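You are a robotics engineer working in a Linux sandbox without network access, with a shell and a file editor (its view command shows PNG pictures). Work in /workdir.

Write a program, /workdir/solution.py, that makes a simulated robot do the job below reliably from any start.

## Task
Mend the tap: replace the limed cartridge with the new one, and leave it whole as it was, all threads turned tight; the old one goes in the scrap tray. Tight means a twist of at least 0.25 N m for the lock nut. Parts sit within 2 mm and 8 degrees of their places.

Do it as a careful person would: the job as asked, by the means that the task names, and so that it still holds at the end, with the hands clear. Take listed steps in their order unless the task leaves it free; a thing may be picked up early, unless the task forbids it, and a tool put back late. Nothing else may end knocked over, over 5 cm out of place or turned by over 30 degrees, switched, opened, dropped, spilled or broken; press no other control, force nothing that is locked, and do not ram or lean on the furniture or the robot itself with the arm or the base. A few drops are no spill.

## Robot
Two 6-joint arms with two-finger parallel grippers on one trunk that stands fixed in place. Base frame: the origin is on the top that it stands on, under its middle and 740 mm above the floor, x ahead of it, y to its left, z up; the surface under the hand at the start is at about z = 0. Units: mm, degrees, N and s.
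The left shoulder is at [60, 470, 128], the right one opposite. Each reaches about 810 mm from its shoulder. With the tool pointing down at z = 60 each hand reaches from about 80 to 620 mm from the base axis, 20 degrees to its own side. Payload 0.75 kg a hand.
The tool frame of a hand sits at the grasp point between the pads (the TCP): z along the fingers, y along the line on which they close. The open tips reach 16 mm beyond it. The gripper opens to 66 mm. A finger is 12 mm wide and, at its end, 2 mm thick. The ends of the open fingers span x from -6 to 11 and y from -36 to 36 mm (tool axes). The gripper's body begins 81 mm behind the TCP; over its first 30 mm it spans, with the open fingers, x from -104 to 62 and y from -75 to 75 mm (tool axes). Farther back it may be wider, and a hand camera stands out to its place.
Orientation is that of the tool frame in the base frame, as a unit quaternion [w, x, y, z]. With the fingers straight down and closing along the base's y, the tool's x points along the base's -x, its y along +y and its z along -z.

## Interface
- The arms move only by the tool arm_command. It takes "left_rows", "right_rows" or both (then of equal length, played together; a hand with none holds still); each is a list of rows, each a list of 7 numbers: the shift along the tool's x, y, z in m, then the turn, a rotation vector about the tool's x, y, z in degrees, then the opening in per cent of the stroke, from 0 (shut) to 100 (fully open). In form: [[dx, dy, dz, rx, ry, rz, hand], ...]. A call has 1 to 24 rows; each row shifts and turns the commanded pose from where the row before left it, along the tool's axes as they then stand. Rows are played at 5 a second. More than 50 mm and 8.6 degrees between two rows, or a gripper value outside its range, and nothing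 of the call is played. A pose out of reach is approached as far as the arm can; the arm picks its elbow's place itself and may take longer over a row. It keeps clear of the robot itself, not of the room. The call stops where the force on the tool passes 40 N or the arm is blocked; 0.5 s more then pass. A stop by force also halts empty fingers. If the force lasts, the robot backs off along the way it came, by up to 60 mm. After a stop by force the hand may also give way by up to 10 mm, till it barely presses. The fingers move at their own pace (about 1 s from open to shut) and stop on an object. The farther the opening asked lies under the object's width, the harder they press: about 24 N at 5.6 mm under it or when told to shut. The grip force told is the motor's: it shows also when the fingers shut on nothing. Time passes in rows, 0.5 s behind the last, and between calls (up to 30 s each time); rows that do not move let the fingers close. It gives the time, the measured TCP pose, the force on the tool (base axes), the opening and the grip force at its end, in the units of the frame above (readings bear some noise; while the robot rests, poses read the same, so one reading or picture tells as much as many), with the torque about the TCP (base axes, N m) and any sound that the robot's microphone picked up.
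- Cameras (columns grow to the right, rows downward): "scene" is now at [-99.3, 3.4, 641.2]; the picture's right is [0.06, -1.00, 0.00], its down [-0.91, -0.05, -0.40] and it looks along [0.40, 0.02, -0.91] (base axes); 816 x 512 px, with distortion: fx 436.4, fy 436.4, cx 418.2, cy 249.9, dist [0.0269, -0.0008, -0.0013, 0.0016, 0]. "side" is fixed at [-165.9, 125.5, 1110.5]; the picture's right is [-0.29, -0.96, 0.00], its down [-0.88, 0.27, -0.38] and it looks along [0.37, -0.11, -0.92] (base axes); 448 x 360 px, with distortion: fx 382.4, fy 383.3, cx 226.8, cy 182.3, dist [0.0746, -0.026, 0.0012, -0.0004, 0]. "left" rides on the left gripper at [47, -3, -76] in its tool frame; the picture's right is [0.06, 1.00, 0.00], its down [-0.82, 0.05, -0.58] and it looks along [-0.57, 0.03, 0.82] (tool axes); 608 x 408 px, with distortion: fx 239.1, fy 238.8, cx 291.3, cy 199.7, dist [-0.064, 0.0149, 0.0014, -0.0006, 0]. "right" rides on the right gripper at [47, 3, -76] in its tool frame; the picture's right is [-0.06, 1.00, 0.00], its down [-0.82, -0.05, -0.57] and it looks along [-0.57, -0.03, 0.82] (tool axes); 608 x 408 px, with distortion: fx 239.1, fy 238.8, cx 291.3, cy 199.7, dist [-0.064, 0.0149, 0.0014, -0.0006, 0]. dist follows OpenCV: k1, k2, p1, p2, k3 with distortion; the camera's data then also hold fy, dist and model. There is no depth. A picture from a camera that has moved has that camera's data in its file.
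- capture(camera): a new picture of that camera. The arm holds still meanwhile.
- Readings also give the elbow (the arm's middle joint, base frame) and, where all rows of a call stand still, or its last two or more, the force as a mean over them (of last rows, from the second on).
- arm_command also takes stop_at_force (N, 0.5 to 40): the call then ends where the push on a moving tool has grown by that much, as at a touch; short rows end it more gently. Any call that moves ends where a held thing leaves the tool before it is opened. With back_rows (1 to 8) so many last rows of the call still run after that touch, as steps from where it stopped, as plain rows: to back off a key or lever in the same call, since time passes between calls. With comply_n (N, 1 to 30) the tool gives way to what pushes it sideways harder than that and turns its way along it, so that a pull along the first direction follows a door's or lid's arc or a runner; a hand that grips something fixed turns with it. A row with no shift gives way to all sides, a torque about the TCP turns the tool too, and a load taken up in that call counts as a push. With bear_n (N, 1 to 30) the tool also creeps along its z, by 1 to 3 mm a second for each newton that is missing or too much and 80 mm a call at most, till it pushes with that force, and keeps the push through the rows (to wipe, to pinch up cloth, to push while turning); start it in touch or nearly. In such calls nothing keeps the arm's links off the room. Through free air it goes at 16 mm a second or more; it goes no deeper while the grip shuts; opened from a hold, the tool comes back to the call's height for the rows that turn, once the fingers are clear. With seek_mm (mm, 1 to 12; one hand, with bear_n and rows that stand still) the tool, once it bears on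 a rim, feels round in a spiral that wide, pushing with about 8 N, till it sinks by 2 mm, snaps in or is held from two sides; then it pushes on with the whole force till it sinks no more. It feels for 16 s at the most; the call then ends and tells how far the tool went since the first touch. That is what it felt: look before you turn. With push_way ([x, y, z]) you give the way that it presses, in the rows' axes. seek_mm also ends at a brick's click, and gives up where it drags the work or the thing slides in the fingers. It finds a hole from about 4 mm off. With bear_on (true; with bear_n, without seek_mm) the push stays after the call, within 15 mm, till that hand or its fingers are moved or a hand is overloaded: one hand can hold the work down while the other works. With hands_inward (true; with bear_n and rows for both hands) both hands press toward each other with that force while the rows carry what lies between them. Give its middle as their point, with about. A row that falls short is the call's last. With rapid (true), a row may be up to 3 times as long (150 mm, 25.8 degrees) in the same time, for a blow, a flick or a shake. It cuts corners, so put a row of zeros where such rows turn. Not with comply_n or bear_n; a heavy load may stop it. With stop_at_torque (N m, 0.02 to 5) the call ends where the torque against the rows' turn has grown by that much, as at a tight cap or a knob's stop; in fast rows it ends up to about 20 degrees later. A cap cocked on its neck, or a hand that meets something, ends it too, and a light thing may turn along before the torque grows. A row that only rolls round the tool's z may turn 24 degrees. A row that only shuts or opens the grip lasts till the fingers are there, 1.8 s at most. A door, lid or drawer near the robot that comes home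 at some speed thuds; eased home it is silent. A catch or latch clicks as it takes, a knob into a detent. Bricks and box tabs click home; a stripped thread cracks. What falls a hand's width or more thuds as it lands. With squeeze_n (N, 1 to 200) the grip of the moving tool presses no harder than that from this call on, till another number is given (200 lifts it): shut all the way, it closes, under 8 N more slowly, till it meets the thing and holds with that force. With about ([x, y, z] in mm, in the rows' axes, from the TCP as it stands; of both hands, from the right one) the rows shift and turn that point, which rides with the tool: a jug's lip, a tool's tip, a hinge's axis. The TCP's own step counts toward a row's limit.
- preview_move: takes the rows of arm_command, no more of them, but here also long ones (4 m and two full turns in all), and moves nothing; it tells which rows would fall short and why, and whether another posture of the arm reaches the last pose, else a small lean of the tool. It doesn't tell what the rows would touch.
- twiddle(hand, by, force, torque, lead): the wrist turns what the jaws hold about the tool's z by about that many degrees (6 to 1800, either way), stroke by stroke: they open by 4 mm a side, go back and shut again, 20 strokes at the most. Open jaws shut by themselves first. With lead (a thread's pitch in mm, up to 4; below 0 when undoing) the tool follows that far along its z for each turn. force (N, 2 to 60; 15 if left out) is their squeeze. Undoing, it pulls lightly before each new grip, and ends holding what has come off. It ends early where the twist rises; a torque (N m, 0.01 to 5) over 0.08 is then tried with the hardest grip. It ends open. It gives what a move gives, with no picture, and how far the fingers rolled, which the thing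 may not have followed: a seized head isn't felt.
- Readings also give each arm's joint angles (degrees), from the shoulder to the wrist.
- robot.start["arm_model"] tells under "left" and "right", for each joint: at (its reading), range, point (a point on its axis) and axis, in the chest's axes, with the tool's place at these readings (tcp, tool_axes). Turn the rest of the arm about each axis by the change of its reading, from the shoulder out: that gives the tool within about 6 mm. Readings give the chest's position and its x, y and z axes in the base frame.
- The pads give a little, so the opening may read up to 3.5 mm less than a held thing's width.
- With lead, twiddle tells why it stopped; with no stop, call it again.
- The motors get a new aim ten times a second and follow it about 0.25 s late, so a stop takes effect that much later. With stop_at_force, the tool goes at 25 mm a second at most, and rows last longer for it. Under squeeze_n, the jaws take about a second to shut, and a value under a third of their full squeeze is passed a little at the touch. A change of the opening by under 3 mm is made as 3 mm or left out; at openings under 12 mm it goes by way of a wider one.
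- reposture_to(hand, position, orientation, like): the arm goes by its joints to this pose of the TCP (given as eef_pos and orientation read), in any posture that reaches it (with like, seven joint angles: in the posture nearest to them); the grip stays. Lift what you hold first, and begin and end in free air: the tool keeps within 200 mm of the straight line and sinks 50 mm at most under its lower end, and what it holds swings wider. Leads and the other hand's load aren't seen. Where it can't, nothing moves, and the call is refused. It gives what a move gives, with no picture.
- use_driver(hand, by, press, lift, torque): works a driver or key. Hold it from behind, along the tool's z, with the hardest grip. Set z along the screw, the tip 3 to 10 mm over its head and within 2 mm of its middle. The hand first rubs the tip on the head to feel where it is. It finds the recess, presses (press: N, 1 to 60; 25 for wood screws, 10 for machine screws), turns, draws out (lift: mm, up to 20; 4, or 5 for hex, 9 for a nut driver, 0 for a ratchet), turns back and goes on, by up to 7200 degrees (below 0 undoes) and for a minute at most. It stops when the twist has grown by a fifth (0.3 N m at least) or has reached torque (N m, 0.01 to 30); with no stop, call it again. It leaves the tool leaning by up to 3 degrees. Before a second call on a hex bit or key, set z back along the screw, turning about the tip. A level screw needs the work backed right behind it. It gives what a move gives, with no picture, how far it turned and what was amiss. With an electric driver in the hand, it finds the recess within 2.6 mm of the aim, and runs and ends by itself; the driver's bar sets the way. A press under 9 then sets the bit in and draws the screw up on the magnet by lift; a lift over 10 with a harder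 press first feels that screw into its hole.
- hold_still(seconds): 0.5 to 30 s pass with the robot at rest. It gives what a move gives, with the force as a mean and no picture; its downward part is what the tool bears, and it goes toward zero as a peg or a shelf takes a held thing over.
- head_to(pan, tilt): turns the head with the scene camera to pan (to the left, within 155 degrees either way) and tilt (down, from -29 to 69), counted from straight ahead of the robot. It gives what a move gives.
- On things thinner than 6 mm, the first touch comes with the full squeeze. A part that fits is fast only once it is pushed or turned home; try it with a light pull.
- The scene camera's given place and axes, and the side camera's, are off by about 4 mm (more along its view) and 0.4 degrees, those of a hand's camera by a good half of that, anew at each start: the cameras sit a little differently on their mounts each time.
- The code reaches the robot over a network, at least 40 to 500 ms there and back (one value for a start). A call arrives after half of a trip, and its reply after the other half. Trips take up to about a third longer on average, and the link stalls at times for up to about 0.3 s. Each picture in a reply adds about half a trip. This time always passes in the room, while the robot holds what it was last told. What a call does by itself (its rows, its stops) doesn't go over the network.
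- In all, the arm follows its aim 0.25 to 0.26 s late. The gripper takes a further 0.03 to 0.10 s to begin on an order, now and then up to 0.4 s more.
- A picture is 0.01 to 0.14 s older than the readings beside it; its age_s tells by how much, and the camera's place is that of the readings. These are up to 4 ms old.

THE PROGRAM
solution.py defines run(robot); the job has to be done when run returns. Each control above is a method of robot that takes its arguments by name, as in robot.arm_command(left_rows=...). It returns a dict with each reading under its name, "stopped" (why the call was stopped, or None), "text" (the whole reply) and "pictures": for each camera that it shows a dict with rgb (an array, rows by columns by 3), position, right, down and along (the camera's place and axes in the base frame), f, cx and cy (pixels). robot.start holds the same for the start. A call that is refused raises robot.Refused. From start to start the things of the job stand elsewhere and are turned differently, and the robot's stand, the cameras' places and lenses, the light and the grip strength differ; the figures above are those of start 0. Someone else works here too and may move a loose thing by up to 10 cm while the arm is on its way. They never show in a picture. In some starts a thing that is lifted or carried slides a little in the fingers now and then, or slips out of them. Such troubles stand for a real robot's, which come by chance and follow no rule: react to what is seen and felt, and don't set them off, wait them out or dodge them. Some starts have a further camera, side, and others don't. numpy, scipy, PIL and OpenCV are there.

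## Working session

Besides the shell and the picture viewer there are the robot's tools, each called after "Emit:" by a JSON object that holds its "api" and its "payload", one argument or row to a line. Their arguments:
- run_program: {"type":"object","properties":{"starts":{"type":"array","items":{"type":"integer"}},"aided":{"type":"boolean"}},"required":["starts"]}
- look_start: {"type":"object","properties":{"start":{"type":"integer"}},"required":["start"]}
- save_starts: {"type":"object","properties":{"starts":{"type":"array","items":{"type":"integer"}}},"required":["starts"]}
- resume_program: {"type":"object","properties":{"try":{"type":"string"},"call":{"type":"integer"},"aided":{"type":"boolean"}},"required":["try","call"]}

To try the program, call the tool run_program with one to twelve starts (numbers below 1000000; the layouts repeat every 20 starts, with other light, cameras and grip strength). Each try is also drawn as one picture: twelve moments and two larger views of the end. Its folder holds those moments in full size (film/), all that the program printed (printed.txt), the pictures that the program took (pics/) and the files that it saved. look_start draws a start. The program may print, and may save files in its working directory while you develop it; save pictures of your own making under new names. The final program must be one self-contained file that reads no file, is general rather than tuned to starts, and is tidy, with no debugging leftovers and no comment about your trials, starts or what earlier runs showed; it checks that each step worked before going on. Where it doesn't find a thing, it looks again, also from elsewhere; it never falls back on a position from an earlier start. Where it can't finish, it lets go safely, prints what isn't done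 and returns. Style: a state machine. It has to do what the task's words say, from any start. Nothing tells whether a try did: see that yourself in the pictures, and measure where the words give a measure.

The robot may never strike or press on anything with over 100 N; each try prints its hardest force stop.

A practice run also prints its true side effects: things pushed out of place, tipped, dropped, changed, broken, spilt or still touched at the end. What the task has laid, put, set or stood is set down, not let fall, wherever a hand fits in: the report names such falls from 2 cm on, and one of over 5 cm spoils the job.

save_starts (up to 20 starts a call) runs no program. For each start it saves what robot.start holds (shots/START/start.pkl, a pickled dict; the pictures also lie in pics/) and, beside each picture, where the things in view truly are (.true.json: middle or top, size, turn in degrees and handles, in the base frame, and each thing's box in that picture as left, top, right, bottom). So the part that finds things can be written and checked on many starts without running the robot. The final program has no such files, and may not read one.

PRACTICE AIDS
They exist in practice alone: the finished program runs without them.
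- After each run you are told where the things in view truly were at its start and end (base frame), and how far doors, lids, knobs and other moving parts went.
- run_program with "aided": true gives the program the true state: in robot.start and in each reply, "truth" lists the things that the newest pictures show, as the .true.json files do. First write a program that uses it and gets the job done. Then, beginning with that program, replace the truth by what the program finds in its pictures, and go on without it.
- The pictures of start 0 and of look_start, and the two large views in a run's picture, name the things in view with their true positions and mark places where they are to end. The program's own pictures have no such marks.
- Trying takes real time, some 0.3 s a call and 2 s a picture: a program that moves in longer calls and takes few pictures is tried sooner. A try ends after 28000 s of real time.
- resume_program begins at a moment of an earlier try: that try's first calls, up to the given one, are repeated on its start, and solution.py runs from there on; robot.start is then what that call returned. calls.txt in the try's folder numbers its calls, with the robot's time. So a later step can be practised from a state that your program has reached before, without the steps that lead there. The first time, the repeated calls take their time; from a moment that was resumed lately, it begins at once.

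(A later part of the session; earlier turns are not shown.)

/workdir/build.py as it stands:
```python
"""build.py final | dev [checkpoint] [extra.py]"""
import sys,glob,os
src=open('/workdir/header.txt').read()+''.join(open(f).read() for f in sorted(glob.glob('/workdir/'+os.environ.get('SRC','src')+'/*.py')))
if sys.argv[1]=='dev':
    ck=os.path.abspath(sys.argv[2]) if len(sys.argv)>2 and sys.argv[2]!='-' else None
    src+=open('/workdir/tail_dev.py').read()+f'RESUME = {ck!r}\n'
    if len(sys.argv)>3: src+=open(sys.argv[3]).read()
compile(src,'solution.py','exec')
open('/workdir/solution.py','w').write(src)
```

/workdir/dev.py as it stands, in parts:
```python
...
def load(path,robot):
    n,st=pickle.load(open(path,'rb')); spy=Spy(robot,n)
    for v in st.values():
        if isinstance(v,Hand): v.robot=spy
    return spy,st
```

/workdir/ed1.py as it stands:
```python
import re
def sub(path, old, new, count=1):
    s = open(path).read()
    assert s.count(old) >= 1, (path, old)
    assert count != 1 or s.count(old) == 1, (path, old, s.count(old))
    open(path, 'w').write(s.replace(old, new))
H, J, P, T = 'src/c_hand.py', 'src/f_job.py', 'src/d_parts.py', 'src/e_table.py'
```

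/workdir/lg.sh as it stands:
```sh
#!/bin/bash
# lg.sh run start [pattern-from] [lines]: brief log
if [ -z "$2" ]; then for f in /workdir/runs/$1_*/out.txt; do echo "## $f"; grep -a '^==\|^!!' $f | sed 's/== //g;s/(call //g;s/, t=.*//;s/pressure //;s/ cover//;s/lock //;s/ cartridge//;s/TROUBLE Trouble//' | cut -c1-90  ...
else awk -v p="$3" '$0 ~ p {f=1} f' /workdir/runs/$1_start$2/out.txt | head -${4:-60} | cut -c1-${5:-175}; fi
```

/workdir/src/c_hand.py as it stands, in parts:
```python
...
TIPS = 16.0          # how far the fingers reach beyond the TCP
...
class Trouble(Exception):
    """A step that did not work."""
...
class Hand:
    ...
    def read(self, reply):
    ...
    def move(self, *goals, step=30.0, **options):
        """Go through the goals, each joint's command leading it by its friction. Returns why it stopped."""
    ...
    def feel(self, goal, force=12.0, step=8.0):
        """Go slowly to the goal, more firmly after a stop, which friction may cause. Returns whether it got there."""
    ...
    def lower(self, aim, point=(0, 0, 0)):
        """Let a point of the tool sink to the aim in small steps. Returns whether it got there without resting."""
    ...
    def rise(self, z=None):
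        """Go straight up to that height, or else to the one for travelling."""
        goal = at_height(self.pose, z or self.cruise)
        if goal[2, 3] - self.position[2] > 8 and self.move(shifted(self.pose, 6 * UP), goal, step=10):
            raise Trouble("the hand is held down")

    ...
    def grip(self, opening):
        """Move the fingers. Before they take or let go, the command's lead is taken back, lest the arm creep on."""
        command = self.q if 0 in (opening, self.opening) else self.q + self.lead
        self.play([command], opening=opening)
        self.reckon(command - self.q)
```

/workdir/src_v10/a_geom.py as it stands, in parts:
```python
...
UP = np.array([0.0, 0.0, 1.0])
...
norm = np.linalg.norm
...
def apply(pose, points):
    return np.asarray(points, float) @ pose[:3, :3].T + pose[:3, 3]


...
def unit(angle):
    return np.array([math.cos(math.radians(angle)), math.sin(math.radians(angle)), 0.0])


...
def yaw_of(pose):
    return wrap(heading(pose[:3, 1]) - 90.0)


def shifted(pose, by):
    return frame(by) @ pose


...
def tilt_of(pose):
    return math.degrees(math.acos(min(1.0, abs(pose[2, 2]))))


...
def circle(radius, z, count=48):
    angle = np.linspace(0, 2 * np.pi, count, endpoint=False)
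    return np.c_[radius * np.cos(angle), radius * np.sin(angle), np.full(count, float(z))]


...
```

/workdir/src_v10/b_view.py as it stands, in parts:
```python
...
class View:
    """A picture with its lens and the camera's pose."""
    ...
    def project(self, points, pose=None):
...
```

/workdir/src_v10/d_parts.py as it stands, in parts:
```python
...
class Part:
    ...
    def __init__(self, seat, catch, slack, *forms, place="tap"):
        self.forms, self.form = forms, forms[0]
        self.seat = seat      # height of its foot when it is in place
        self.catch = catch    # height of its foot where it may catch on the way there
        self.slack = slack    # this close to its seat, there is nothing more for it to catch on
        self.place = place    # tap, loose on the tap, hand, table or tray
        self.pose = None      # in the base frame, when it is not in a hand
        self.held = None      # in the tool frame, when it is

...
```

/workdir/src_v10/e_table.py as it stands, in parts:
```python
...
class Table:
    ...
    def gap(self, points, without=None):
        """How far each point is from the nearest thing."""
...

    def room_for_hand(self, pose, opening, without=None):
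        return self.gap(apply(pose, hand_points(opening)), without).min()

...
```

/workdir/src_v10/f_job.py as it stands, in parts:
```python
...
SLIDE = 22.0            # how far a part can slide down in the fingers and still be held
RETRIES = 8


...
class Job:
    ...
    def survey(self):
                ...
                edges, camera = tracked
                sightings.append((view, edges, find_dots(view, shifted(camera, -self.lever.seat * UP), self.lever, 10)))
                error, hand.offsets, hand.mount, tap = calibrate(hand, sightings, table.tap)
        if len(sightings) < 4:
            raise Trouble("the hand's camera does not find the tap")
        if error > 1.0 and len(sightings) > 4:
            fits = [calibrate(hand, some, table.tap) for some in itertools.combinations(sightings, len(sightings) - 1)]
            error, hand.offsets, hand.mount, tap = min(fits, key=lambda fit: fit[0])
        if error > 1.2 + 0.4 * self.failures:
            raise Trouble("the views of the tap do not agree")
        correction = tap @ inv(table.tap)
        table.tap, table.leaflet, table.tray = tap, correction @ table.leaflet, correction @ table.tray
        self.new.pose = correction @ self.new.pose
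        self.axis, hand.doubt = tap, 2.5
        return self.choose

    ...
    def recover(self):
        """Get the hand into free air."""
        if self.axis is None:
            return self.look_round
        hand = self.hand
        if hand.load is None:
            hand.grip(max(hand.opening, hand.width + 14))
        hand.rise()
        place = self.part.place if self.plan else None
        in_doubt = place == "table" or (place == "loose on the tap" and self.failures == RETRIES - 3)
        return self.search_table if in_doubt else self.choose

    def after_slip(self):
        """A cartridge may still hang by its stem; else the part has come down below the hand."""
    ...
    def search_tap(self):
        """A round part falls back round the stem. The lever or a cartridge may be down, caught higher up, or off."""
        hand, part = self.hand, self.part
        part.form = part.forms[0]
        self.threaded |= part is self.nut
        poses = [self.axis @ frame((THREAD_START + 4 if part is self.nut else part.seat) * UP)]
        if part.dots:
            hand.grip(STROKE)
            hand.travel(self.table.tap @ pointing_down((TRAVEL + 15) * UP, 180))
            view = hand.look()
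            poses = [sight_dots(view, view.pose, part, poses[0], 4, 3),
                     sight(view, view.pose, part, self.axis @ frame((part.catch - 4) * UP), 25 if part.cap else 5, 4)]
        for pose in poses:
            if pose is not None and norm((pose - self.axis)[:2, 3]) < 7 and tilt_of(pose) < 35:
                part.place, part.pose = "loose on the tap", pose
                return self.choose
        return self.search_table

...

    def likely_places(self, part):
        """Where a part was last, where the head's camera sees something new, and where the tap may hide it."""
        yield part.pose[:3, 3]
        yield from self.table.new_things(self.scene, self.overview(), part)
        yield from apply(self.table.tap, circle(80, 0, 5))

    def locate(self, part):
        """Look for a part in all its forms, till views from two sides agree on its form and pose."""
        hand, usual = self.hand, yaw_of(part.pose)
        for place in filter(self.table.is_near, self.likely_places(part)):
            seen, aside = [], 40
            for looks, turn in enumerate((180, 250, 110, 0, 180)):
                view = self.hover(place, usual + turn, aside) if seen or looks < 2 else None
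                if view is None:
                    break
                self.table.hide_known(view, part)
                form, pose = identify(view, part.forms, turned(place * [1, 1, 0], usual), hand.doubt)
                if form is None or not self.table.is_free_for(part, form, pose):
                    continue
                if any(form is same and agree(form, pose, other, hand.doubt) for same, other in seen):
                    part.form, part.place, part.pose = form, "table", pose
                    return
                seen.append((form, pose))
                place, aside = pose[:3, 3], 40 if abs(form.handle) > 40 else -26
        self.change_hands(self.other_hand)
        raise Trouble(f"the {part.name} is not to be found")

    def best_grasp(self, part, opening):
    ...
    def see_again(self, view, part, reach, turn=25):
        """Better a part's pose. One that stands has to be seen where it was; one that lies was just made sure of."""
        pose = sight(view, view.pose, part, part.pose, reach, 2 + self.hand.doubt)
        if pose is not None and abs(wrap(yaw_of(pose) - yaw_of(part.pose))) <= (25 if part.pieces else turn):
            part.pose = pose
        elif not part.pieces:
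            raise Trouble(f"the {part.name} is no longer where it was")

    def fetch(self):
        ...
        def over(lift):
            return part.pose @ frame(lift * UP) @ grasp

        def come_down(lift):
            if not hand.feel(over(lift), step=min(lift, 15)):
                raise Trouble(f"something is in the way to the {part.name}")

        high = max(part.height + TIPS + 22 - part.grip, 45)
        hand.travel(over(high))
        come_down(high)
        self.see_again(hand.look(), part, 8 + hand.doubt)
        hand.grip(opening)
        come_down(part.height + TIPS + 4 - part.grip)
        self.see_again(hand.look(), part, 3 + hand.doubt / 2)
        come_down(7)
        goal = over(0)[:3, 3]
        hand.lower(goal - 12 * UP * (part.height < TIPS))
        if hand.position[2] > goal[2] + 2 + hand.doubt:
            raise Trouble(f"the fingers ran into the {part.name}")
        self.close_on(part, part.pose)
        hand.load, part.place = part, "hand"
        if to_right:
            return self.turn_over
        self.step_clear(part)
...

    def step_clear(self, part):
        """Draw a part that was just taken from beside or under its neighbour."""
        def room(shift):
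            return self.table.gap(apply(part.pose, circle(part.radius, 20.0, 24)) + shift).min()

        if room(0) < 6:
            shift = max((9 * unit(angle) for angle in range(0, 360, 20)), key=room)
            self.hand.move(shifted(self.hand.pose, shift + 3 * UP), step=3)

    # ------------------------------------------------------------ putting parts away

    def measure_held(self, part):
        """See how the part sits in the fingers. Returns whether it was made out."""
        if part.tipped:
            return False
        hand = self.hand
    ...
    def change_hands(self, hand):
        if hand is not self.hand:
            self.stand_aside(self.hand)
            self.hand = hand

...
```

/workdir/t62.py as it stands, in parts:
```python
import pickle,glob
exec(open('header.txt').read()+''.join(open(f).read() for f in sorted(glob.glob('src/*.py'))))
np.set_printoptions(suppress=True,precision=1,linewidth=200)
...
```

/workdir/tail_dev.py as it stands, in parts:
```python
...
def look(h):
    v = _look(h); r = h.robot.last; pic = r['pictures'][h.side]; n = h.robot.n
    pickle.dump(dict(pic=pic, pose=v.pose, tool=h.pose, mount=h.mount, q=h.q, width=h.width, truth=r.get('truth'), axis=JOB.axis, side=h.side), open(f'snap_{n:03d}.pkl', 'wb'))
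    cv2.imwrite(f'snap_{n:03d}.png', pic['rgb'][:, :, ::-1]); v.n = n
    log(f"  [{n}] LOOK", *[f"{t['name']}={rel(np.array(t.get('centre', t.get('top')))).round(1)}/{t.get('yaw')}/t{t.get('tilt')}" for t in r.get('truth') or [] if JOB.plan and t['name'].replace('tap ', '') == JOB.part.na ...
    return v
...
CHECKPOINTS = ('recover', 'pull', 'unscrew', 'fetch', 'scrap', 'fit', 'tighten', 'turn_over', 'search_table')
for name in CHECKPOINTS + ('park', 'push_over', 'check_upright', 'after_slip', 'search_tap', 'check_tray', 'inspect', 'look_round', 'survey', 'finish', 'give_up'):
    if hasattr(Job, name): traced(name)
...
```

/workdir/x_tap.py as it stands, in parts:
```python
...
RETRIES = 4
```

```bash
cd /workdir; cat > t63.py <<'E'
import re,glob,cv2,numpy as np,sys,pickle
exec(open('header.txt').read()+''.join(open(f).read() for f in sorted(glob.glob('src/*.py'))))
ims=[]
for f in sorted(glob.glob(f'runs/{sys.argv[1]}_*/out.txt')):
    txt=open(f,errors='ignore').read()
    for m in re.finditer(r'!! DROP (.*?) \[.*\n(?:.*\n)*?((?:.*LOOK.*\n(?: \[.*\n)*){4})',txt):
        ns=re.findall(r'\[(\d+)\] LOOK(.*)',m.group(2))
        row=[]
        for n,t in ns[:2]:
            s=pickle.load(open(f.replace('out.txt',f'snap_{int(n):03d}.pkl'),'rb'))
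            v=View(s['pic'],s['pose']); u,w=v.project(s['axis'][:3,3]+110*UP).astype(int)
            im=cv2.copyMakeBorder(s['pic']['rgb'][:,:,::-1],100,100,100,100,0)[w+100-75:w+100+75,u+100-75:u+100+75].copy()
            im=cv2.resize(im,(200,200),interpolation=cv2.INTER_CUBIC)
            cv2.putText(im,f"{f.split('start')[1][:3]}:{n} {m.group(1)[:6]}",(2,12),0,.42,(0,255,255),1); cv2.putText(im,re.sub(' +',' ',t.split('=')[-1])[:30],(2,194),0,.36,(0,255,255),1); row.append(im)
        ims.append(np.hstack(row))
ims+=[0*ims[0]]*(-len(ims)%3)
cv2.imwrite('v/m.png',np.vstack([np.hstack(ims[i:i+3]) for i in range(0,len(ims),3)]))
E
python3 t63.py 062; grep -a -B3 -A3 "passed 40\|40 N" runs/062_start421/out.txt | cut -c1-200 | head; grep -a "STOP" runs/062_start421/out.txt | cut -c1-190 | head
```

```text
 [35] l3  [-1. 0.4 182.9][-0.3 0.] y-179.4 F=[-2  2 -1] Mz=0.03 w=0.0 STOP row 3 (left hand): the held thing left the tool; the co {'stopped in row 3 (left hand)': 'the held thing left the t
 [270] l19  [-5.6 34.3 106.6][-1.4 7.4] y-79.2 F=[1 6 5] Mz=0.11 w=0.8 STOP row 11 (left hand): the force on the tool passed its li {'stops so far': '1, the hardest at 58 N', 'stopped in row
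 [279] l4 sforce=16 [-2.9 -0.2 110.6][-0.5 0.8] y-179.6 F=[ 1 -1  6] Mz=-0.04 w=46.8 STOP row 4 (left hand): the force on the tool changed by as  {'stops so far': '1, the hardest at 58 N', '
 [280] l3 sforce=19 [-2.9 -0.2 110.8][-0.3 0.7] y-179.6 F=[ 0 -3  6] Mz=0.03 w=46.8 STOP row 3 (left hand): the force on the tool changed by as  {'stops so far': '1, the hardest at 58 N', 's
 [281] l3 sforce=23 [-3. -0.2 110.9][-0.2 0.5] y-179.6 F=[ 0  1 -1] Mz=-0.05 w=46.6 STOP row 3 (left hand): the force on the tool changed by as  {'stops so far': '1, the hardest at 58 N', 's
```

View /workdir/v/m.png

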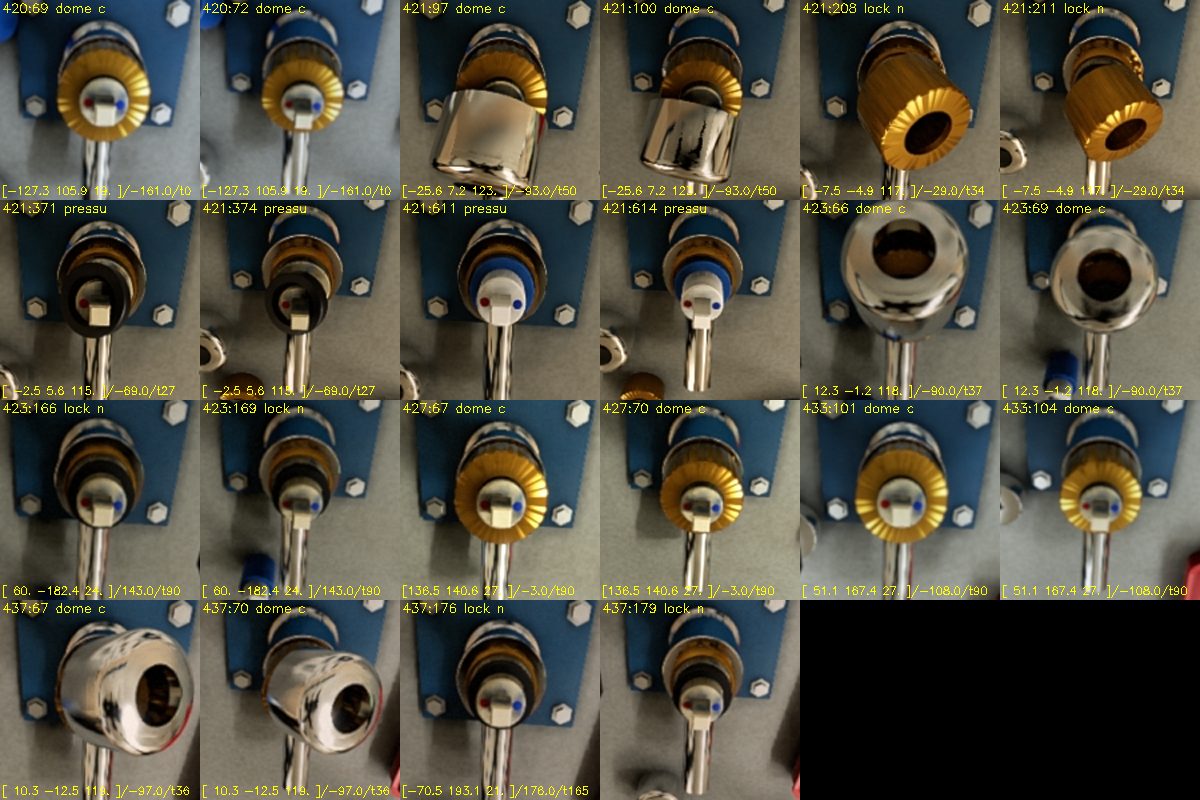

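```bash
cd /workdir && ./lg.sh 062 421 'DROP lock' 112 150 | sed 's/  */ /g;s/{.*//' | cut -c1-125 | awk 'NR>18' | grep -v " l2 \["
```

```text
== unscrew lock nut (call 219, t=414)
 [220] l16 [0.5 1.4 157.1][0. 0.2] y180.0 F=[-2 6 -1] Mz=0.02 w=65.9 
 [222] LOOK lock nut=[ -7.5 -4.9 117. ]/-29.0/t34
 sight_dots limed cartridge: None
 [223] l1 opening=65 [0.5 0.6 157.5][0. 0.1] y180.0 F=[-2 5 -1] Mz=0.07 w=65.9 
 [224] l6 [-0.5 -1.2 150.1][0.2 -0.2] y147.0 F=[ 1 -1 2] Mz=0.04 w=65.9 
 [225] l6 sforce=12 [-0.2 -1.5 111.2][-0.1 -0.7] y146.6 F=[ 1 -2 4] Mz=0.05 w=65.9 
 [229] l1 opening=0 [-4.5 -1.3 102.1][-0.3 0.3] y145.8 F=[-1 0 0] Mz=-0.01 w=47.5 
 [230] l10 [-3. -0.4 101.8][-0.4 0.4] y-174.3 F=[-2 1 0] Mz=-0.03 w=40.9 
 [231] l17 [-0.2 -0.3 102.3][0. 0.4] y85.3 F=[ 2 -2 0] Mz=-0.06 w=40.9 
 [232] l1 opening=65 [0.2 -0.1 102.][-0. 0.4] y85.7 F=[ 0 -1 1] Mz=-0.06 w=65.1 
 [233] l14 [0.2 0.5 100.8][-0.3 0.6] y147.4 F=[-1 1 0] Mz=0.05 w=65.1 
 [234] l1 opening=65 [0.1 0.4 100.8][-0.3 0.6] y146.9 F=[-1 1 1] Mz=0.05 w=65.1 
 [235] l1 [0.3 1.3 99.4][-0.1 0.7] y146.4 F=[ 3 -6 -1] Mz=0.01 w=65.1 
 [238] l1 opening=0 [-0.3 0.6 100.][-0.1 0.4] y145.6 F=[ 1 -2 0] Mz=-0.03 w=46.8 
 [239] l19 [-0.9 0.6 100.2][-0.2 0.4] y85.2 F=[ 0 -2 0] Mz=-0.07 w=46.8 
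 [240] l1 opening=65 [-0.4 0.9 100.2][-0. 0.5] y85.5 F=[ 1 0 -1] Mz=-0.08 w=64.9 
 [241] l13 [-0.5 0. 100.2][-0.1 0.2] y147.0 F=[ 0 -1 0] Mz=0.05 w=64.9 
 [242] l1 opening=65 [-0.4 0.1 100.2][-0.1 0.2] y146.7 F=[1 0 0] Mz=0.06 w=64.9 
 [243] l1 [-0.5 0.5 103.1][0. 0.2] y146.6 F=[ 0 -1 -2] Mz=-0.01 w=64.9 
 [253] l1 opening=0 [-1. -0.5 103.7][0.4 -0.1] y146.3 F=[1 0 0] Mz=0.05 w=47.5 
 [254] l19 [-0.6 0.2 104.1][0.3 -0.] y85.4 F=[0 2 0] Mz=-0.11 w=47.5 
 [255] l1 opening=65 [0.2 -1. 104.][0.5 -0.4] y85.6 F=[ 2 -2 -1] Mz=-0.05 w=65.5 
 [256] l14 [-0.1 -0.8 104.2][0.4 -0.3] y147.0 F=[ 0 -1 -1] Mz=-0.01 w=65.5 
 [257] l1 opening=65 [-0.2 -0.7 104.4][0.4 -0.3] y146.8 F=[ 0 0 -1] Mz=0.05 w=65.5 
 [258] l1 [-0.7 -0. 104.6][0.3 -0.1] y146.3 F=[-2 3 0] Mz=0.0 w=65.5 
 [261] l1 opening=0 [-2. 0.7 104.4][-0.6 0.3] y146.0 F=[-1 3 0] Mz=0.0 w=47.9 
 [262] l19 [-0. 0.9 105.5][-0.7 0.2] y85.5 F=[0 1 0] Mz=-0.08 w=47.7 
 [263] l1 opening=65 [-0.3 0.7 105.4][-0.7 0.1] y85.8 F=[ 0 0 -1] Mz=-0.08 w=64.7 
 [264] l13 [-0.6 -0. 105.3][-0.7 -0.] y147.8 F=[-1 0 0] Mz=0.03 w=64.7 
 [265] l1 opening=65 [-0.8 -0.1 105.3][-0.8 -0.1] y147.4 F=[ 0 -1 0] Mz=0.05 w=64.7 
 [266] l1 [-2.2 -1. 106.][0. 0.2] y145.9 F=[ 3 -5 -1] Mz=0.08 w=64.7 
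 [269] l1 opening=0 [-0.2 -0.1 106.2][1. 0.4] y145.3 F=[1 0 0] Mz=-0.08 w=47.0 
 [270] l19 [-5.6 34.3 106.6][-1.4 7.4] y-79.2 F=[1 6 5] Mz=0.11 w=0.8 STOP row 11 (left hand): the force on the tool passed i
 [271] l1 opening=65 [-1. 26.2 106.3][-0.3 4.9] y-78.7 F=[-1 1 -2] Mz=-0.03 w=64.7 
== pull lock nut (call 271, t=512)
 [272] l1 opening=65 [-0.9 25.9 106.6][-0.3 4.9] y-78.7 F=[ 0 0 -2] Mz=0.0 w=64.7 
 [273] l17 [-0.5 -2.8 110.2][0.4 -0.8] y-178.9 F=[-2 3 0] Mz=0.05 w=64.7 
 [278] l1 opening=0 [-2.4 0.2 106.4][-0.2 0.5] y-179.5 F=[-2 4 0] Mz=0.01 w=46.8 
 [279] l4 sforce=16 [-2.9 -0.2 110.6][-0.5 0.8] y-179.6 F=[ 1 -1 6] Mz=-0.04 w=46.8 STOP row 4 (left hand): the force on the 
 [280] l3 sforce=19 [-2.9 -0.2 110.8][-0.3 0.7] y-179.6 F=[ 0 -3 6] Mz=0.03 w=46.8 STOP row 3 (left hand): the force on the t
 [281] l3 sforce=23 [-3. -0.2 110.9][-0.2 0.5] y-179.6 F=[ 0 1 -1] Mz=-0.05 w=46.6 STOP row 3 (left hand): the force on the t
!! TROUBLE Trouble the lock nut does not come off
== recover lock nut (call 281, t=530)
 [282] l1 opening=60.6 [-3.3 0.8 110.6][-0.4 0.8] y-179.5 F=[0 0 1] Mz=0.03 w=60.7 
 [283] l8 [-3.8 2.8 176.5][-0.5 1.5] y-179.6 F=[ 0 0 -4] Mz=0.09 w=60.7 
== unscrew lock nut (call 283, t=534)
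 [284] l3 [1.8 -0.5 160.5][0.1 0.1] y-179.8 F=[ 0 -1 2] Mz=0.04 w=60.7 
 [286] LOOK lock nut=[-3.5 2.1 97. ]/79.0/t0
 sight_dots limed cartridge: [-0.3 -0.2 54.2][0. 0.] y-0.8
 [287] l1 opening=65 [1.9 0.3 157.3][0.1 0.1] y-179.8 F=[ 0 -3 1] Mz=0.05 w=64.7 
 [288] l6 [-1.8 0.2 148.8][-0.4 0.2] y146.8 F=[ 1 -1 2] Mz=0.1 w=64.7 
 [289] l6 sforce=12 [0.5 1. 109.1][-0.3 -0.] y146.8 F=[ 0 -1 3] Mz=0.07 w=64.7 
 [293] l1 opening=0 [1.7 -0.6 102.1][0. -0.3] y146.7 F=[1 0 0] Mz=0.0 w=47.2 
 [294] l10 [1.9 0. 102.3][0.1 -0.1] y-174.0 F=[0 1 1] Mz=-0.09 w=47.2 
 [295] l17 [-0.2 -1.2 102.3][-0. -0.3] y85.6 F=[0 0 0] Mz=-0.03 w=47.2 
 [296] l1 opening=65 [0.7 -0.7 102.3][0.1 -0.1] y86.0 F=[ 0 -1 1] Mz=-0.03 w=65.3 
 [297] l14 [0.3 0.2 102.2][-0.1 0.] y147.8 F=[-1 2 -1] Mz=0.04 w=65.3 
 [298] l1 opening=65 [0.3 0.2 102.3][-0. 0.] y147.3 F=[-1 2 0] Mz=0.04 w=65.3 
 [299] l1 [0.4 -0.1 102.4][0.1 -0.] y146.4 F=[ 1 -1 -1] Mz=0.05 w=65.3 
 [300] l1 opening=0 [1. 0.1 102.3][0.1 -0.] y146.0 F=[ 0 -1 0] Mz=0.05 w=46.6 
 [301] l19 [-0.2 -0.6 102.6][0. -0.1] y85.3 F=[ 1 -1 0] Mz=-0.04 w=46.6 
 [302] l1 opening=65 [0.3 -0.6 102.5][0. -0.2] y85.8 F=[ 0 -1 0] Mz=-0.03 w=64.7 
 [303] l14 [1.1 0.6 102.2][0. -0.] y147.6 F=[ 1 -2 0] Mz=0.09 w=64.7 
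 [304] l1 opening=65 [1.2 0.6 102.2][0. -0.] y147.4 F=[ 1 -1 1] Mz=0.07 w=64.7 
 [305] l1 [0.6 0.5 102.5][-0.2 0.] y146.2 F=[-1 1 -2] Mz=0.03 w=64.7 
```

```bash
cd /workdir && python3 - <<'E'
from ed1 import *
sub(J, "RETRIES = 8\n", "WORKING_REACH = 560.0   # how far from its shoulder a hand works with ease\nRETRIES = 11\n")
sub(J, """        place = self.part.place if self.plan else None
        in_doubt = place == "table" or (place == "loose on the tap" and self.failures == RETRIES - 3)
        return self.search_table if in_doubt else self.choose
""", """        place = self.part.place if self.plan else None
        if place == "table" or (place == "loose on the tap" and self.failures % 3 == 0):
            return self.search_table
        return self.search_tap if place == "unknown" else self.choose
""")
sub(J, '''        """A round part falls back round the stem. The lever or a cartridge may be down, caught higher up, or off."""
        hand, part = self.hand, self.part
        part.form = part.forms[0]
        self.threaded |= part is self.nut
''', '''        """The lever or a cartridge may be down, caught higher up, or off. A round part is felt for round the stem."""
        self.change_hands(self.worker)
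        hand, part = self.hand, self.part
        part.form = part.forms[0]
        self.threaded |= part is self.nut and self.failures > RETRIES / 2
''')
sub(J, """        for pose in poses:
            if pose is not None and norm((pose - self.axis)[:2, 3]) < 7 and tilt_of(pose) < 35:
""", """        for pose, leeway in zip(poses, (7, 30 if part.cap else 7)):
            if pose is not None and norm((pose - self.axis)[:2, 3]) < leeway and tilt_of(pose) < 35:
""")
sub(J, """        hand, usual = self.hand, yaw_of(part.pose)
        for place in filter(self.table.is_near, self.likely_places(part)):
            seen, aside = [], 40
""", """        usual = yaw_of(part.pose)
        for place in filter(self.table.is_near, self.likely_places(part)):
            self.change_hands(self.hand_for(place))
            hand, seen, aside = self.hand, [], 40
""")
sub(J, """        self.change_hands(self.other_hand)
        raise Trouble(f"the {part.name} is not to be found")
""", """        part.place = "unknown"
        raise Trouble(f"the {part.name} is not to be found")
""")
sub(J, """    def likely_places(self, part):
""", """    def hand_for(self, place):
        \"\"\"The working hand, unless the place is far for it and nearer for the other.\"\"\"
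        own, other = (norm((place - hand.arm.shoulder)[:2]) for hand in (self.worker, self.helper))
        return self.helper if own > max(other, WORKING_REACH) else self.worker

    def likely_places(self, part):
""")
sub(J, """        self.see_again(hand.look(), part, 8 + hand.doubt)
        hand.grip(opening)
""", """        self.see_again(hand.look(), part, 8 + hand.doubt)
        if (part.tipped or part.handle) and self.failures % 2 and self.table.room_for_hand(over(0), opening, part) < -2:
            self.drag_clear(part, over(0))
            raise Trouble(f"the {part.name} lay too close to its neighbour")
        hand.grip(opening)
""")
sub(J, """    def step_clear(self, part):
        \"\"\"Draw a part that was just taken from beside or under its neighbour.\"\"\"
        def room(shift):
            return self.table.gap(apply(part.pose, circle(part.radius, 20.0, 24)) + shift).min()

        if room(0) < 6:
            shift = max((9 * unit(angle) for angle in range(0, 360, 20)), key=room)
            self.hand.move(shifted(self.hand.pose, shift + 3 * UP), step=3)
""", """    def step_clear(self, part):
        \"\"\"Draw a part that was just taken from beside or under its neighbour.\"\"\"
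        if self.table.room_round(part, 20) < 6:
            self.hand.move(shifted(self.hand.pose, 9 * self.table.way_out(part, 20) + 3 * UP), step=3)

    def drag_clear(self, part, grasp):
        \"\"\"Where the fingers have no room beside a part, set their shut tips on its shoulder and draw it away.\"\"\"
        hand, way = self.hand, self.table.way_out(part, 4)
        goal = shifted(grasp, (part.height - 6 + TIPS - part.grip) * UP - 0.45 * part.radius * way)
        hand.grip(0)
        hand.feel(shifted(goal, (10 + hand.doubt) * UP))
        hand.lower(goal[:3, 3])
        hand.move(shifted(hand.pose, 30 * way), step=4, stop_at_force=25)
        hand.rise()
""")
sub(T, """    def room_for_hand(self""", """    def room_round(self, part, level, shift=0):
        \"\"\"How far a part, or the part shifted, is from its nearest neighbour at that level.\"\"\"
        return self.gap(apply(part.pose, circle(part.radius, level, 24)) + shift, part).min()

    def way_out(self, part, level):
        return max(map(unit, range(0, 360, 15)), key=lambda way: self.room_round(part, level, 12 * way))

    def room_for_hand(self""")
sub(P, "# tap, loose on the tap, hand, table or tray", "# tap, loose on the tap, hand, table, tray or unknown")
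sub(J, "        if error > 1.2 + 0.4 * self.failures:", "        if error > min(1.2 + 0.4 * self.failures, 3):")
sub('tail_dev.py', "'check_upright', ", "")
E
ls runs/061_start406/ck* runs/061_start408/ck* runs/061_start419/ck* runs/061_start402/ck*| xargs -n1 basename | tr '\n' ' '; grep -a "^== " runs/061_start408/out.txt | head -12; sed -n 178p runs/061_start406/calls.txt | cut -c1-100
python3 build.py dev runs/061_start406/ck_178.pkl
```

```text
ck_026.pkl ck_041.pkl ck_049.pkl ck_070.pkl ck_110.pkl ck_130.pkl ck_155.pkl ck_171.pkl ck_182.pkl ck_195.pkl ck_219.pkl ck_244.pkl ck_263.pkl ck_271.pkl ck_373.pkl ck_374.pkl ck_450.pkl ck_451.pkl ck_471.pkl ck_498.pkl ck_499.pkl ck_507.pkl ck_524.pkl ck_548.pkl ck_566.pkl ck_581.pkl ck_582.pkl ck_590.pkl ck_611.pkl ck_619.pkl ck_636.pkl ck_660.pkl ck_678.pkl ck_679.pkl ck_691.pkl ck_692.pkl ck_700.pkl ck_718.pkl ck_742.pkl ck_764.pkl ck_778.pkl ck_797.pkl ck_812.pkl ck_858.pkl ck_879.pkl ck_896.pkl ck_925.pkl ck_926.pkl ck_934.pkl ck_951.pkl ck_971.pkl ck_989.pkl ck_027.pkl ck_050.pkl ck_071.pkl ck_115.pkl ck_133.pkl ck_154.pkl ck_162.pkl ck_172.pkl ck_178.pkl ck_237.pkl ck_242.pkl ck_243.pkl ck_264.pkl ck_283.pkl ck_285.pkl ck_302.pkl ck_323.pkl ck_325.pkl ck_342.pkl ck_360.pkl ck_362.pkl ck_396.pkl ck_414.pkl ck_416.pkl ck_433.pkl ck_454.pkl ck_456.pkl ck_479.pkl ck_497.pkl ck_499.pkl ck_516.pkl ck_027.pkl ck_041.pkl ck_049.pkl ck_064.pkl ck_140.pkl ck_141.pkl ck_213.pkl ck_214.pkl ck_291.pkl ck_292.pkl ck_365.pkl ck_366.pkl ck_443.pkl ck_444.pkl ck_516.pkl ck_517.pkl ck_594.pkl ck_595.pkl ck_027.pkl ck_051.pkl ck_068.pkl ck_076.pkl ck_123.pkl ck_142.pkl ck_165.pkl ck_176.pkl ck_188.pkl ck_207.pkl ck_231.pkl ck_251.pkl ck_263.pkl ck_282.pkl ck_297.pkl ck_299.pkl ck_307.pkl ck_333.pkl ck_334.pkl ck_342.pkl ck_357.pkl ck_359.pkl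 ck_367.pkl ck_379.pkl ck_381.pkl ck_389.pkl ck_405.pkl ck_407.pkl ck_415.pkl ck_431.pkl ck_433.pkl ck_441.pkl ck_457.pkl ck_459.pkl ck_467.pkl == look_round lever (call 0, t=0)
== survey lever (call 0, t=0)
== pull lever (call 27, t=43)
== park lever (call 35, t=54)
== after_slip lever (call 38, t=58)
== search_table lever (call 41, t=62)
== pull dome cover (call 49, t=72)
== park dome cover (call 58, t=88)
== after_slip dome cover (call 61, t=92)
== search_table dome cover (call 64, t=96)
== recover dome cover (call 140, t=15)
== search_table dome cover (call 141, t=250)
178 317.0 s arm_command
```

Emit:
{"api": "resume_program", "payload": {
  "try": "061_start406",
  "call": 178,
  "aided": true
}}

```text
start 406: the program ran to its end; ended at 1067 s after 412 calls; force stops 0; side effects: none; picture: runs/063_start406/film.png
truly, at the start (base frame, mm): cartridge middle [94.0, 196.0, 40.0], turned -95.0 degrees; dome cover middle [188.0, 70.0, 95.0], turned -90.0 degrees; tap lever middle [154.0, 70.0, 132.0], turned -90.0 degrees; scrap tray top [91.0, -208.0, 4.0], turned -79.0 degrees; leaflet middle [424.0, -1.0, 133.0], turned -81.0 degrees; scrap tray middle [91.0, -208.0, 15.0], turned -79.0 degrees; airer arm middle [448.0, -270.0, 6.0], turned 6.0 degrees
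truly, at the end (base frame, mm): cartridge middle [188.0, 70.0, 93.0], turned -92.0 degrees; dome cover middle [188.0, 70.0, 95.0], turned -90.0 degrees; tap lever middle [154.0, 69.0, 132.0], turned -90.0 degrees; limed cartridge middle [98.0, -213.0, 22.0], turned -94.0 degrees; scrap tray top [91.0, -208.0, 4.0], turned -79.0 degrees; toilet roll middle [368.0, -550.0, 49.0], turned -11.0 degrees; airer arm middle [448.0, -270.0, 6.0], turned 6.0 degrees; scrap tray middle [91.0, -208.0, 15.0], turned -79.0 degrees
Setback: the limed cartridge lay too close to its neighbour.
The limed cartridge is in the tray.
The new cartridge is on the tap.
The pressure ring is on the tap.
The lock nut is on the tap.
The dome cover is on the tap.
The lever is on the tap.
The tap is mended.
```

```bash
cd /workdir; ./lg.sh 063 406 'search_table' 150 150 | sed 's/  */ /g;s/{.*//' | grep -av "None $\|l1 opening=66\|r1 opening=66" | cut -c1-125 | head -90; python3 build.py dev runs/061_start408/ck_064.pkl
```

```text
== search_table limed cartridge (call 178, t=317)
 [180] l22 [-111.2 -259.8 182.5][1.2 -28.7] y114.4 F=[ 0 12 -3] Mz=0.05 w=66.0 
 [182] LOOK limed cartridge=[ -25.8 -235.2 18. ]/11.0/t90
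 find_tray [-100.4 -279.7 0.][0. 0.] y-78.0
 something_in False 
 [184] l22 [-8.4 -10.5 175.6][-0.3 -0.1] y-106.8 F=[ 2 -5 1] Mz=-0.05 w=66.0 
 [186] LOOK limed cartridge=[ -25.8 -235.2 18. ]/11.0/t90
 identify None
 [188] l14 [-53.9 -21.5 180.9][0. 0.5] y-37.0 F=[-1 7 -4] Mz=-0.04 w=66.0 
 [190] LOOK
 identify None
 [191] l17 [117.4 401. 283.2][-1.4 -1.6] y-44.9 F=[-3 -1 -3] Mz=0.04 w=66.0 
 new_things [[-14, -213], [32, 221], [112, 315], [6, -113], [-24, 157], [-36, 93]]
 [194] r24 [12.9 -279.4 205.4][-0.4 -1.] y-43.4 F=[-2 -4 -2] Mz=0.09 w=66.0 
 [195] r10 [-25.9 -177.6 174.8][0.3 -1.3] y-76.7 F=[-2 -6 -2] Mz=0.06 w=66.0 
 [197] LOOK limed cartridge=[ -25.8 -235.2 18. ]/11.0/t90
 identify None
 [199] r8 [-46.5 -185.8 182.][0.2 0.1] y-37.2 F=[2 6 1] Mz=-0.08 w=66.0 
 [201] LOOK limed cartridge=[ -25.8 -235.2 18. ]/11.0/t90
 identify None
 [202] r24 [99.9 -504.3 272.4][-1.1 1.1] y35.8 F=[-4 1 -4] Mz=-0.02 w=66.0 
 [203] r4 [118.6 -545.2 284.6][-1. 1.1] y45.0 F=[-4 0 -4] Mz=-0.05 w=66.0 
 [205] l15 [45.5 261.3 180.][-0. 0.6] y-107.2 F=[1 1 2] Mz=0.04 w=66.0 
 [207] LOOK limed cartridge=[ -25.8 -235.2 18. ]/11.0/t90
 identify None
 [209] l15 [0. 245.3 182.][0.3 0.] y-37.1 F=[ 2 -1 1] Mz=-0.07 w=66.0 
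 [211] LOOK limed cartridge=[ -25.8 -235.2 18. ]/11.0/t90
 identify None
 [213] l20 [123.5 353.2 178.8][-0.8 -0.1] y-107.1 F=[-3 -1 -2] Mz=0.03 w=66.0 
 [215] LOOK limed cartridge=[ -25.8 -235.2 18. ]/11.0/t90
 sight_cartridge limed cartridge: [130.6 312.9 1.1][-6.2 -6.8] y-159.0 
 identify tipped 0/0 [130.6 312.9 1.1][-6.2 -6.8] y-159.0
 [217] l15 [150.7 296.9 180.7][-0.3 0.3] y-37.1 F=[-4 2 -2] Mz=-0.06 w=66.0 
 [219] LOOK limed cartridge=[ -25.8 -235.2 18. ]/11.0/t90
 identify None
 [221] l24 [105.1 311.2 184.8][0.4 -0.] y-176.8 F=[ 4 -1 2] Mz=0.05 w=66.0 
 [222] l1 [104.9 311.1 184.5][0.4 -0.] y-177.1 F=[ 4 -1 2] Mz=0.05 w=66.0 
 [224] LOOK limed cartridge=[ -25.8 -235.2 18. ]/11.0/t90
 identify None
 [226] l24 [125. 327.1 181.8][-0. -0.3] y-30.8 F=[-2 0 -1] Mz=-0.1 w=66.0 
 [227] l18 [138.1 336.9 180.2][-0.2 -0.3] y73.1 F=[-3 1 -1] Mz=-0.03 w=66.0 
 [229] LOOK limed cartridge=[ -25.8 -235.2 18. ]/11.0/t90
 identify None
 [231] l24 [125.7 297.9 183.4][0.3 -0.1] y-75.7 F=[-1 0 -3] Mz=0.03 w=66.0 
 [232] l6 [122.5 287.6 180.9][-0.1 0.4] y-107.1 F=[-4 2 -1] Mz=0.07 w=66.0 
 [234] LOOK limed cartridge=[ -25.8 -235.2 18. ]/11.0/t90
 identify None
 [236] l14 [17.1 -72.3 177.7][0.6 0.7] y-107.3 F=[-3 7 -3] Mz=-0.07 w=66.0 
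 [238] LOOK limed cartridge=[ -25.8 -235.2 18. ]/11.0/t90
 sight_cartridge limed cartridge: [-32. -217.5 -0.4][2.8 12.8] y-166.3 
 identify tipped 0/0 [-32. -217.5 -0.4][2.8 12.8] y-166.3
 [240] l24 [-8. -212.2 172.9][3.8 -18.2] y23.8 F=[ 2 -8 -1] Mz=0.03 w=66.0 
 [242] LOOK limed cartridge=[ -25.8 -235.2 18. ]/11.0/t90
 sight_fallen limed cartridge: [-22.7 -216.5 1.2][-0.1 1.] y99.2 
 identify tipped 90/0 [-22.8 -216. 1.2][0. 0.] y99.2
 [244] l3 [-8.6 -211.1 174.6][3.9 -19.] y24.0 F=[-1 4 -4] Mz=0.01 w=66.0 
 [245] l24 [10.9 -211.9 190.5][5. -20.9] y-115.6 F=[-4 8 -2] Mz=0.06 w=66.0 
 [246] l11 [19.1 -214.1 191.4][5.4 -21.7] y-177.6 F=[ 1 -4 2] Mz=0.11 w=66.0 
 [248] LOOK limed cartridge=[ -25.8 -235.2 18. ]/11.0/t90
 identify None
 [250] l24 [-10.8 -235.5 189.8][5. -25.8] y-40.8 F=[-1 6 -2] Mz=-0.04 w=66.0 
 [251] l20 [-35.3 -253.9 188.3][4.4 -28.7] y75.9 F=[-1 10 -2] Mz=-0.06 w=66.0 
 [253] LOOK limed cartridge=[ -25.8 -235.2 18. ]/11.0/t90
 sight_fallen limed cartridge: [-27.5 -217. 2.2][-0. 0.1] y99.5 
 identify tipped 90/0 [-27.5 -217. 2.2][0. 0.] y99.5
== fetch limed cartridge (call 253, t=493)
 [255] l13 [-0. -212.2 177.5][4.3 -20.7] y9.6 F=[ 1 -6 0] Mz=0.08 w=66.0 
 [257] LOOK limed cartridge=[ -25.8 -235.2 18. ]/11.0/t90
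 [258] l16 [-29.1 -216.8 187.9][3.5 -20.] y-80.6 F=[-2 6 0] Mz=0.08 w=66.0 
 [259] l8 sforce=12 [-29.7 -216.9 163.][3.1 -18.3] y-81.0 F=[-1 2 -1] Mz=0.02 w=66.0 STOP row 2 (left hand): the force on the
 [260] l6 sforce=15 [-28.9 -218.6 78.2][2.1 -12.3] y-80.7 F=[-1 3 0] Mz=-0.02 w=66.0 
 [262] LOOK limed cartridge=[ -25.8 -235.2 18. ]/11.0/t90
 [263] l1 opening=0 [-28.9 -220.3 77.6][2. -12.3] y-80.5 F=[ 2 -8 1] Mz=-0.01 w=0.0 
 [264] l3 sforce=12 [-36. -218.2 53.3][1.9 -11.2] y-80.3 F=[ 3 -12 0] Mz=-0.04 w=0.0 
 [265] l2 [-36.2 -218.2 52.3][1.9 -11.3] y-80.2 F=[ 2 -14 1] Mz=-0.02 w=0.0 
 [266] l2 [-37.3 -217.1 50.9][2. -11.] y-80.3 F=[-2 8 -2] Mz=-0.03 w=0.0 
 [267] l2 [-36.7 -218.9 50.7][2.1 -11.5] y-80.3 F=[ 1 -13 3] Mz=0.02 w=0.0 
 [268] l2 [-36.9 -218.9 50.6][2.2 -11.6] y-80.4 F=[ 2 -7 3] Mz=0.04 w=0.0 
 [269] l2 [-37.6 -214.2 46.1][2.2 -10.4] y-80.4 F=[-2 6 -1] Mz=0.02 w=0.0 
 [270] l8 sforce=25 [-8.6 -205.7 45.9][1.8 -10.4] y-80.3 F=[ 3 -13 1] Mz=0.04 w=0.0 
 [271] l15 [-6.9 -203.6 187.8][3.6 -18.3] y-80.0 F=[-3 11 -3] Mz=0.05 w=0.0 
!! TROUBLE Trouble the limed cartridge lay too close to its neighbour
== recover limed cartridge (call 271, t=529)
 [272] l1 opening=14 [-6.5 -204.8 187.6][3.7 -18.5] y-80.0 F=[ 1 -6 2] Mz=-0.01 w=14.0 
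== search_table limed cartridge (call 272, t=530)
 [274] l5 [-110.8 -238.2 181.8][1. -22.7] y-81.1 F=[ 0 6 -1] Mz=-0.04 w=65.8 
 [276] LOOK limed cartridge=[ 1.2 -232.2 18. ]/-10.0/t90
 find_tray [-97.4 -288.7 0.][0. 0.] y-78.0
 something_in False 
 [277] l24 [115. 401.7 275.3][-1.3 -2.] y-44.9 F=[-3 -1 -4] Mz=0.07 w=65.8 
```

Emit:
{"api": "resume_program", "payload": {
  "try": "061_start408",
  "call": 64,
  "aided": true
}}

```text
start 408: the program ran to its end; ended at 908 s after 392 calls; force stops 0; side effects: none; picture: runs/064_start408/film.png
truly, at the start (base frame, mm): cartridge middle [293.0, 163.0, 40.0], turned 29.0 degrees; dome cover middle [188.0, 70.0, 95.0], turned -90.0 degrees; tap lever middle [154.0, 70.0, 132.0], turned -90.0 degrees; scrap tray top [21.0, -180.0, 4.0], turned -129.0 degrees; leaflet middle [443.0, 102.0, 133.0], turned -90.0 degrees; airer arm middle [448.0, -270.0, 6.0], turned 6.0 degrees; scrap tray middle [21.0, -180.0, 15.0], turned -129.0 degrees
truly, at the end (base frame, mm): cartridge middle [293.0, 163.0, 40.0], turned 29.0 degrees; dome cover middle [188.0, 93.0, 123.0], turned -89.0 degrees; tap lever middle [163.0, 349.0, 17.0], turned -177.0 degrees; lock nut middle [188.0, 70.0, 93.0], turned -90.0 degrees; limed cartridge middle [188.0, 70.0, 93.0], turned -90.0 degrees; scrap tray top [21.0, -180.0, 4.0], turned -129.0 degrees; toilet roll middle [368.0, -550.0, 49.0], turned -11.0 degrees; airer arm middle [448.0, -270.0, 6.0], turned 6.0 degrees; leaflet middle [443.0, 102.0, 133.0], turned -90.0 degrees
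Setback: the dome cover is not to be found.
Setback: the fingers ran into the dome cover.
Setback: the dome cover is not to be found.
Setback: the fingers ran into the dome cover.
Setback: the fingers ran into the dome cover.
Setback: the dome cover is not to be found.
Setback: the fingers ran into the dome cover.
Setback: the fingers ran into the dome cover.
Setback: the dome cover is not to be found.
Setback: the fingers ran into the dome cover.
Setback: the fingers ran into the dome cover.
Not done: dome cover to the table, lock nut to the table, pressure ring to the table, limed cartridge to the tray, new cartridge to the tap, pressure ring to the tap, lock nut to the tap, dome cover to the tap, lever to the tap.
```

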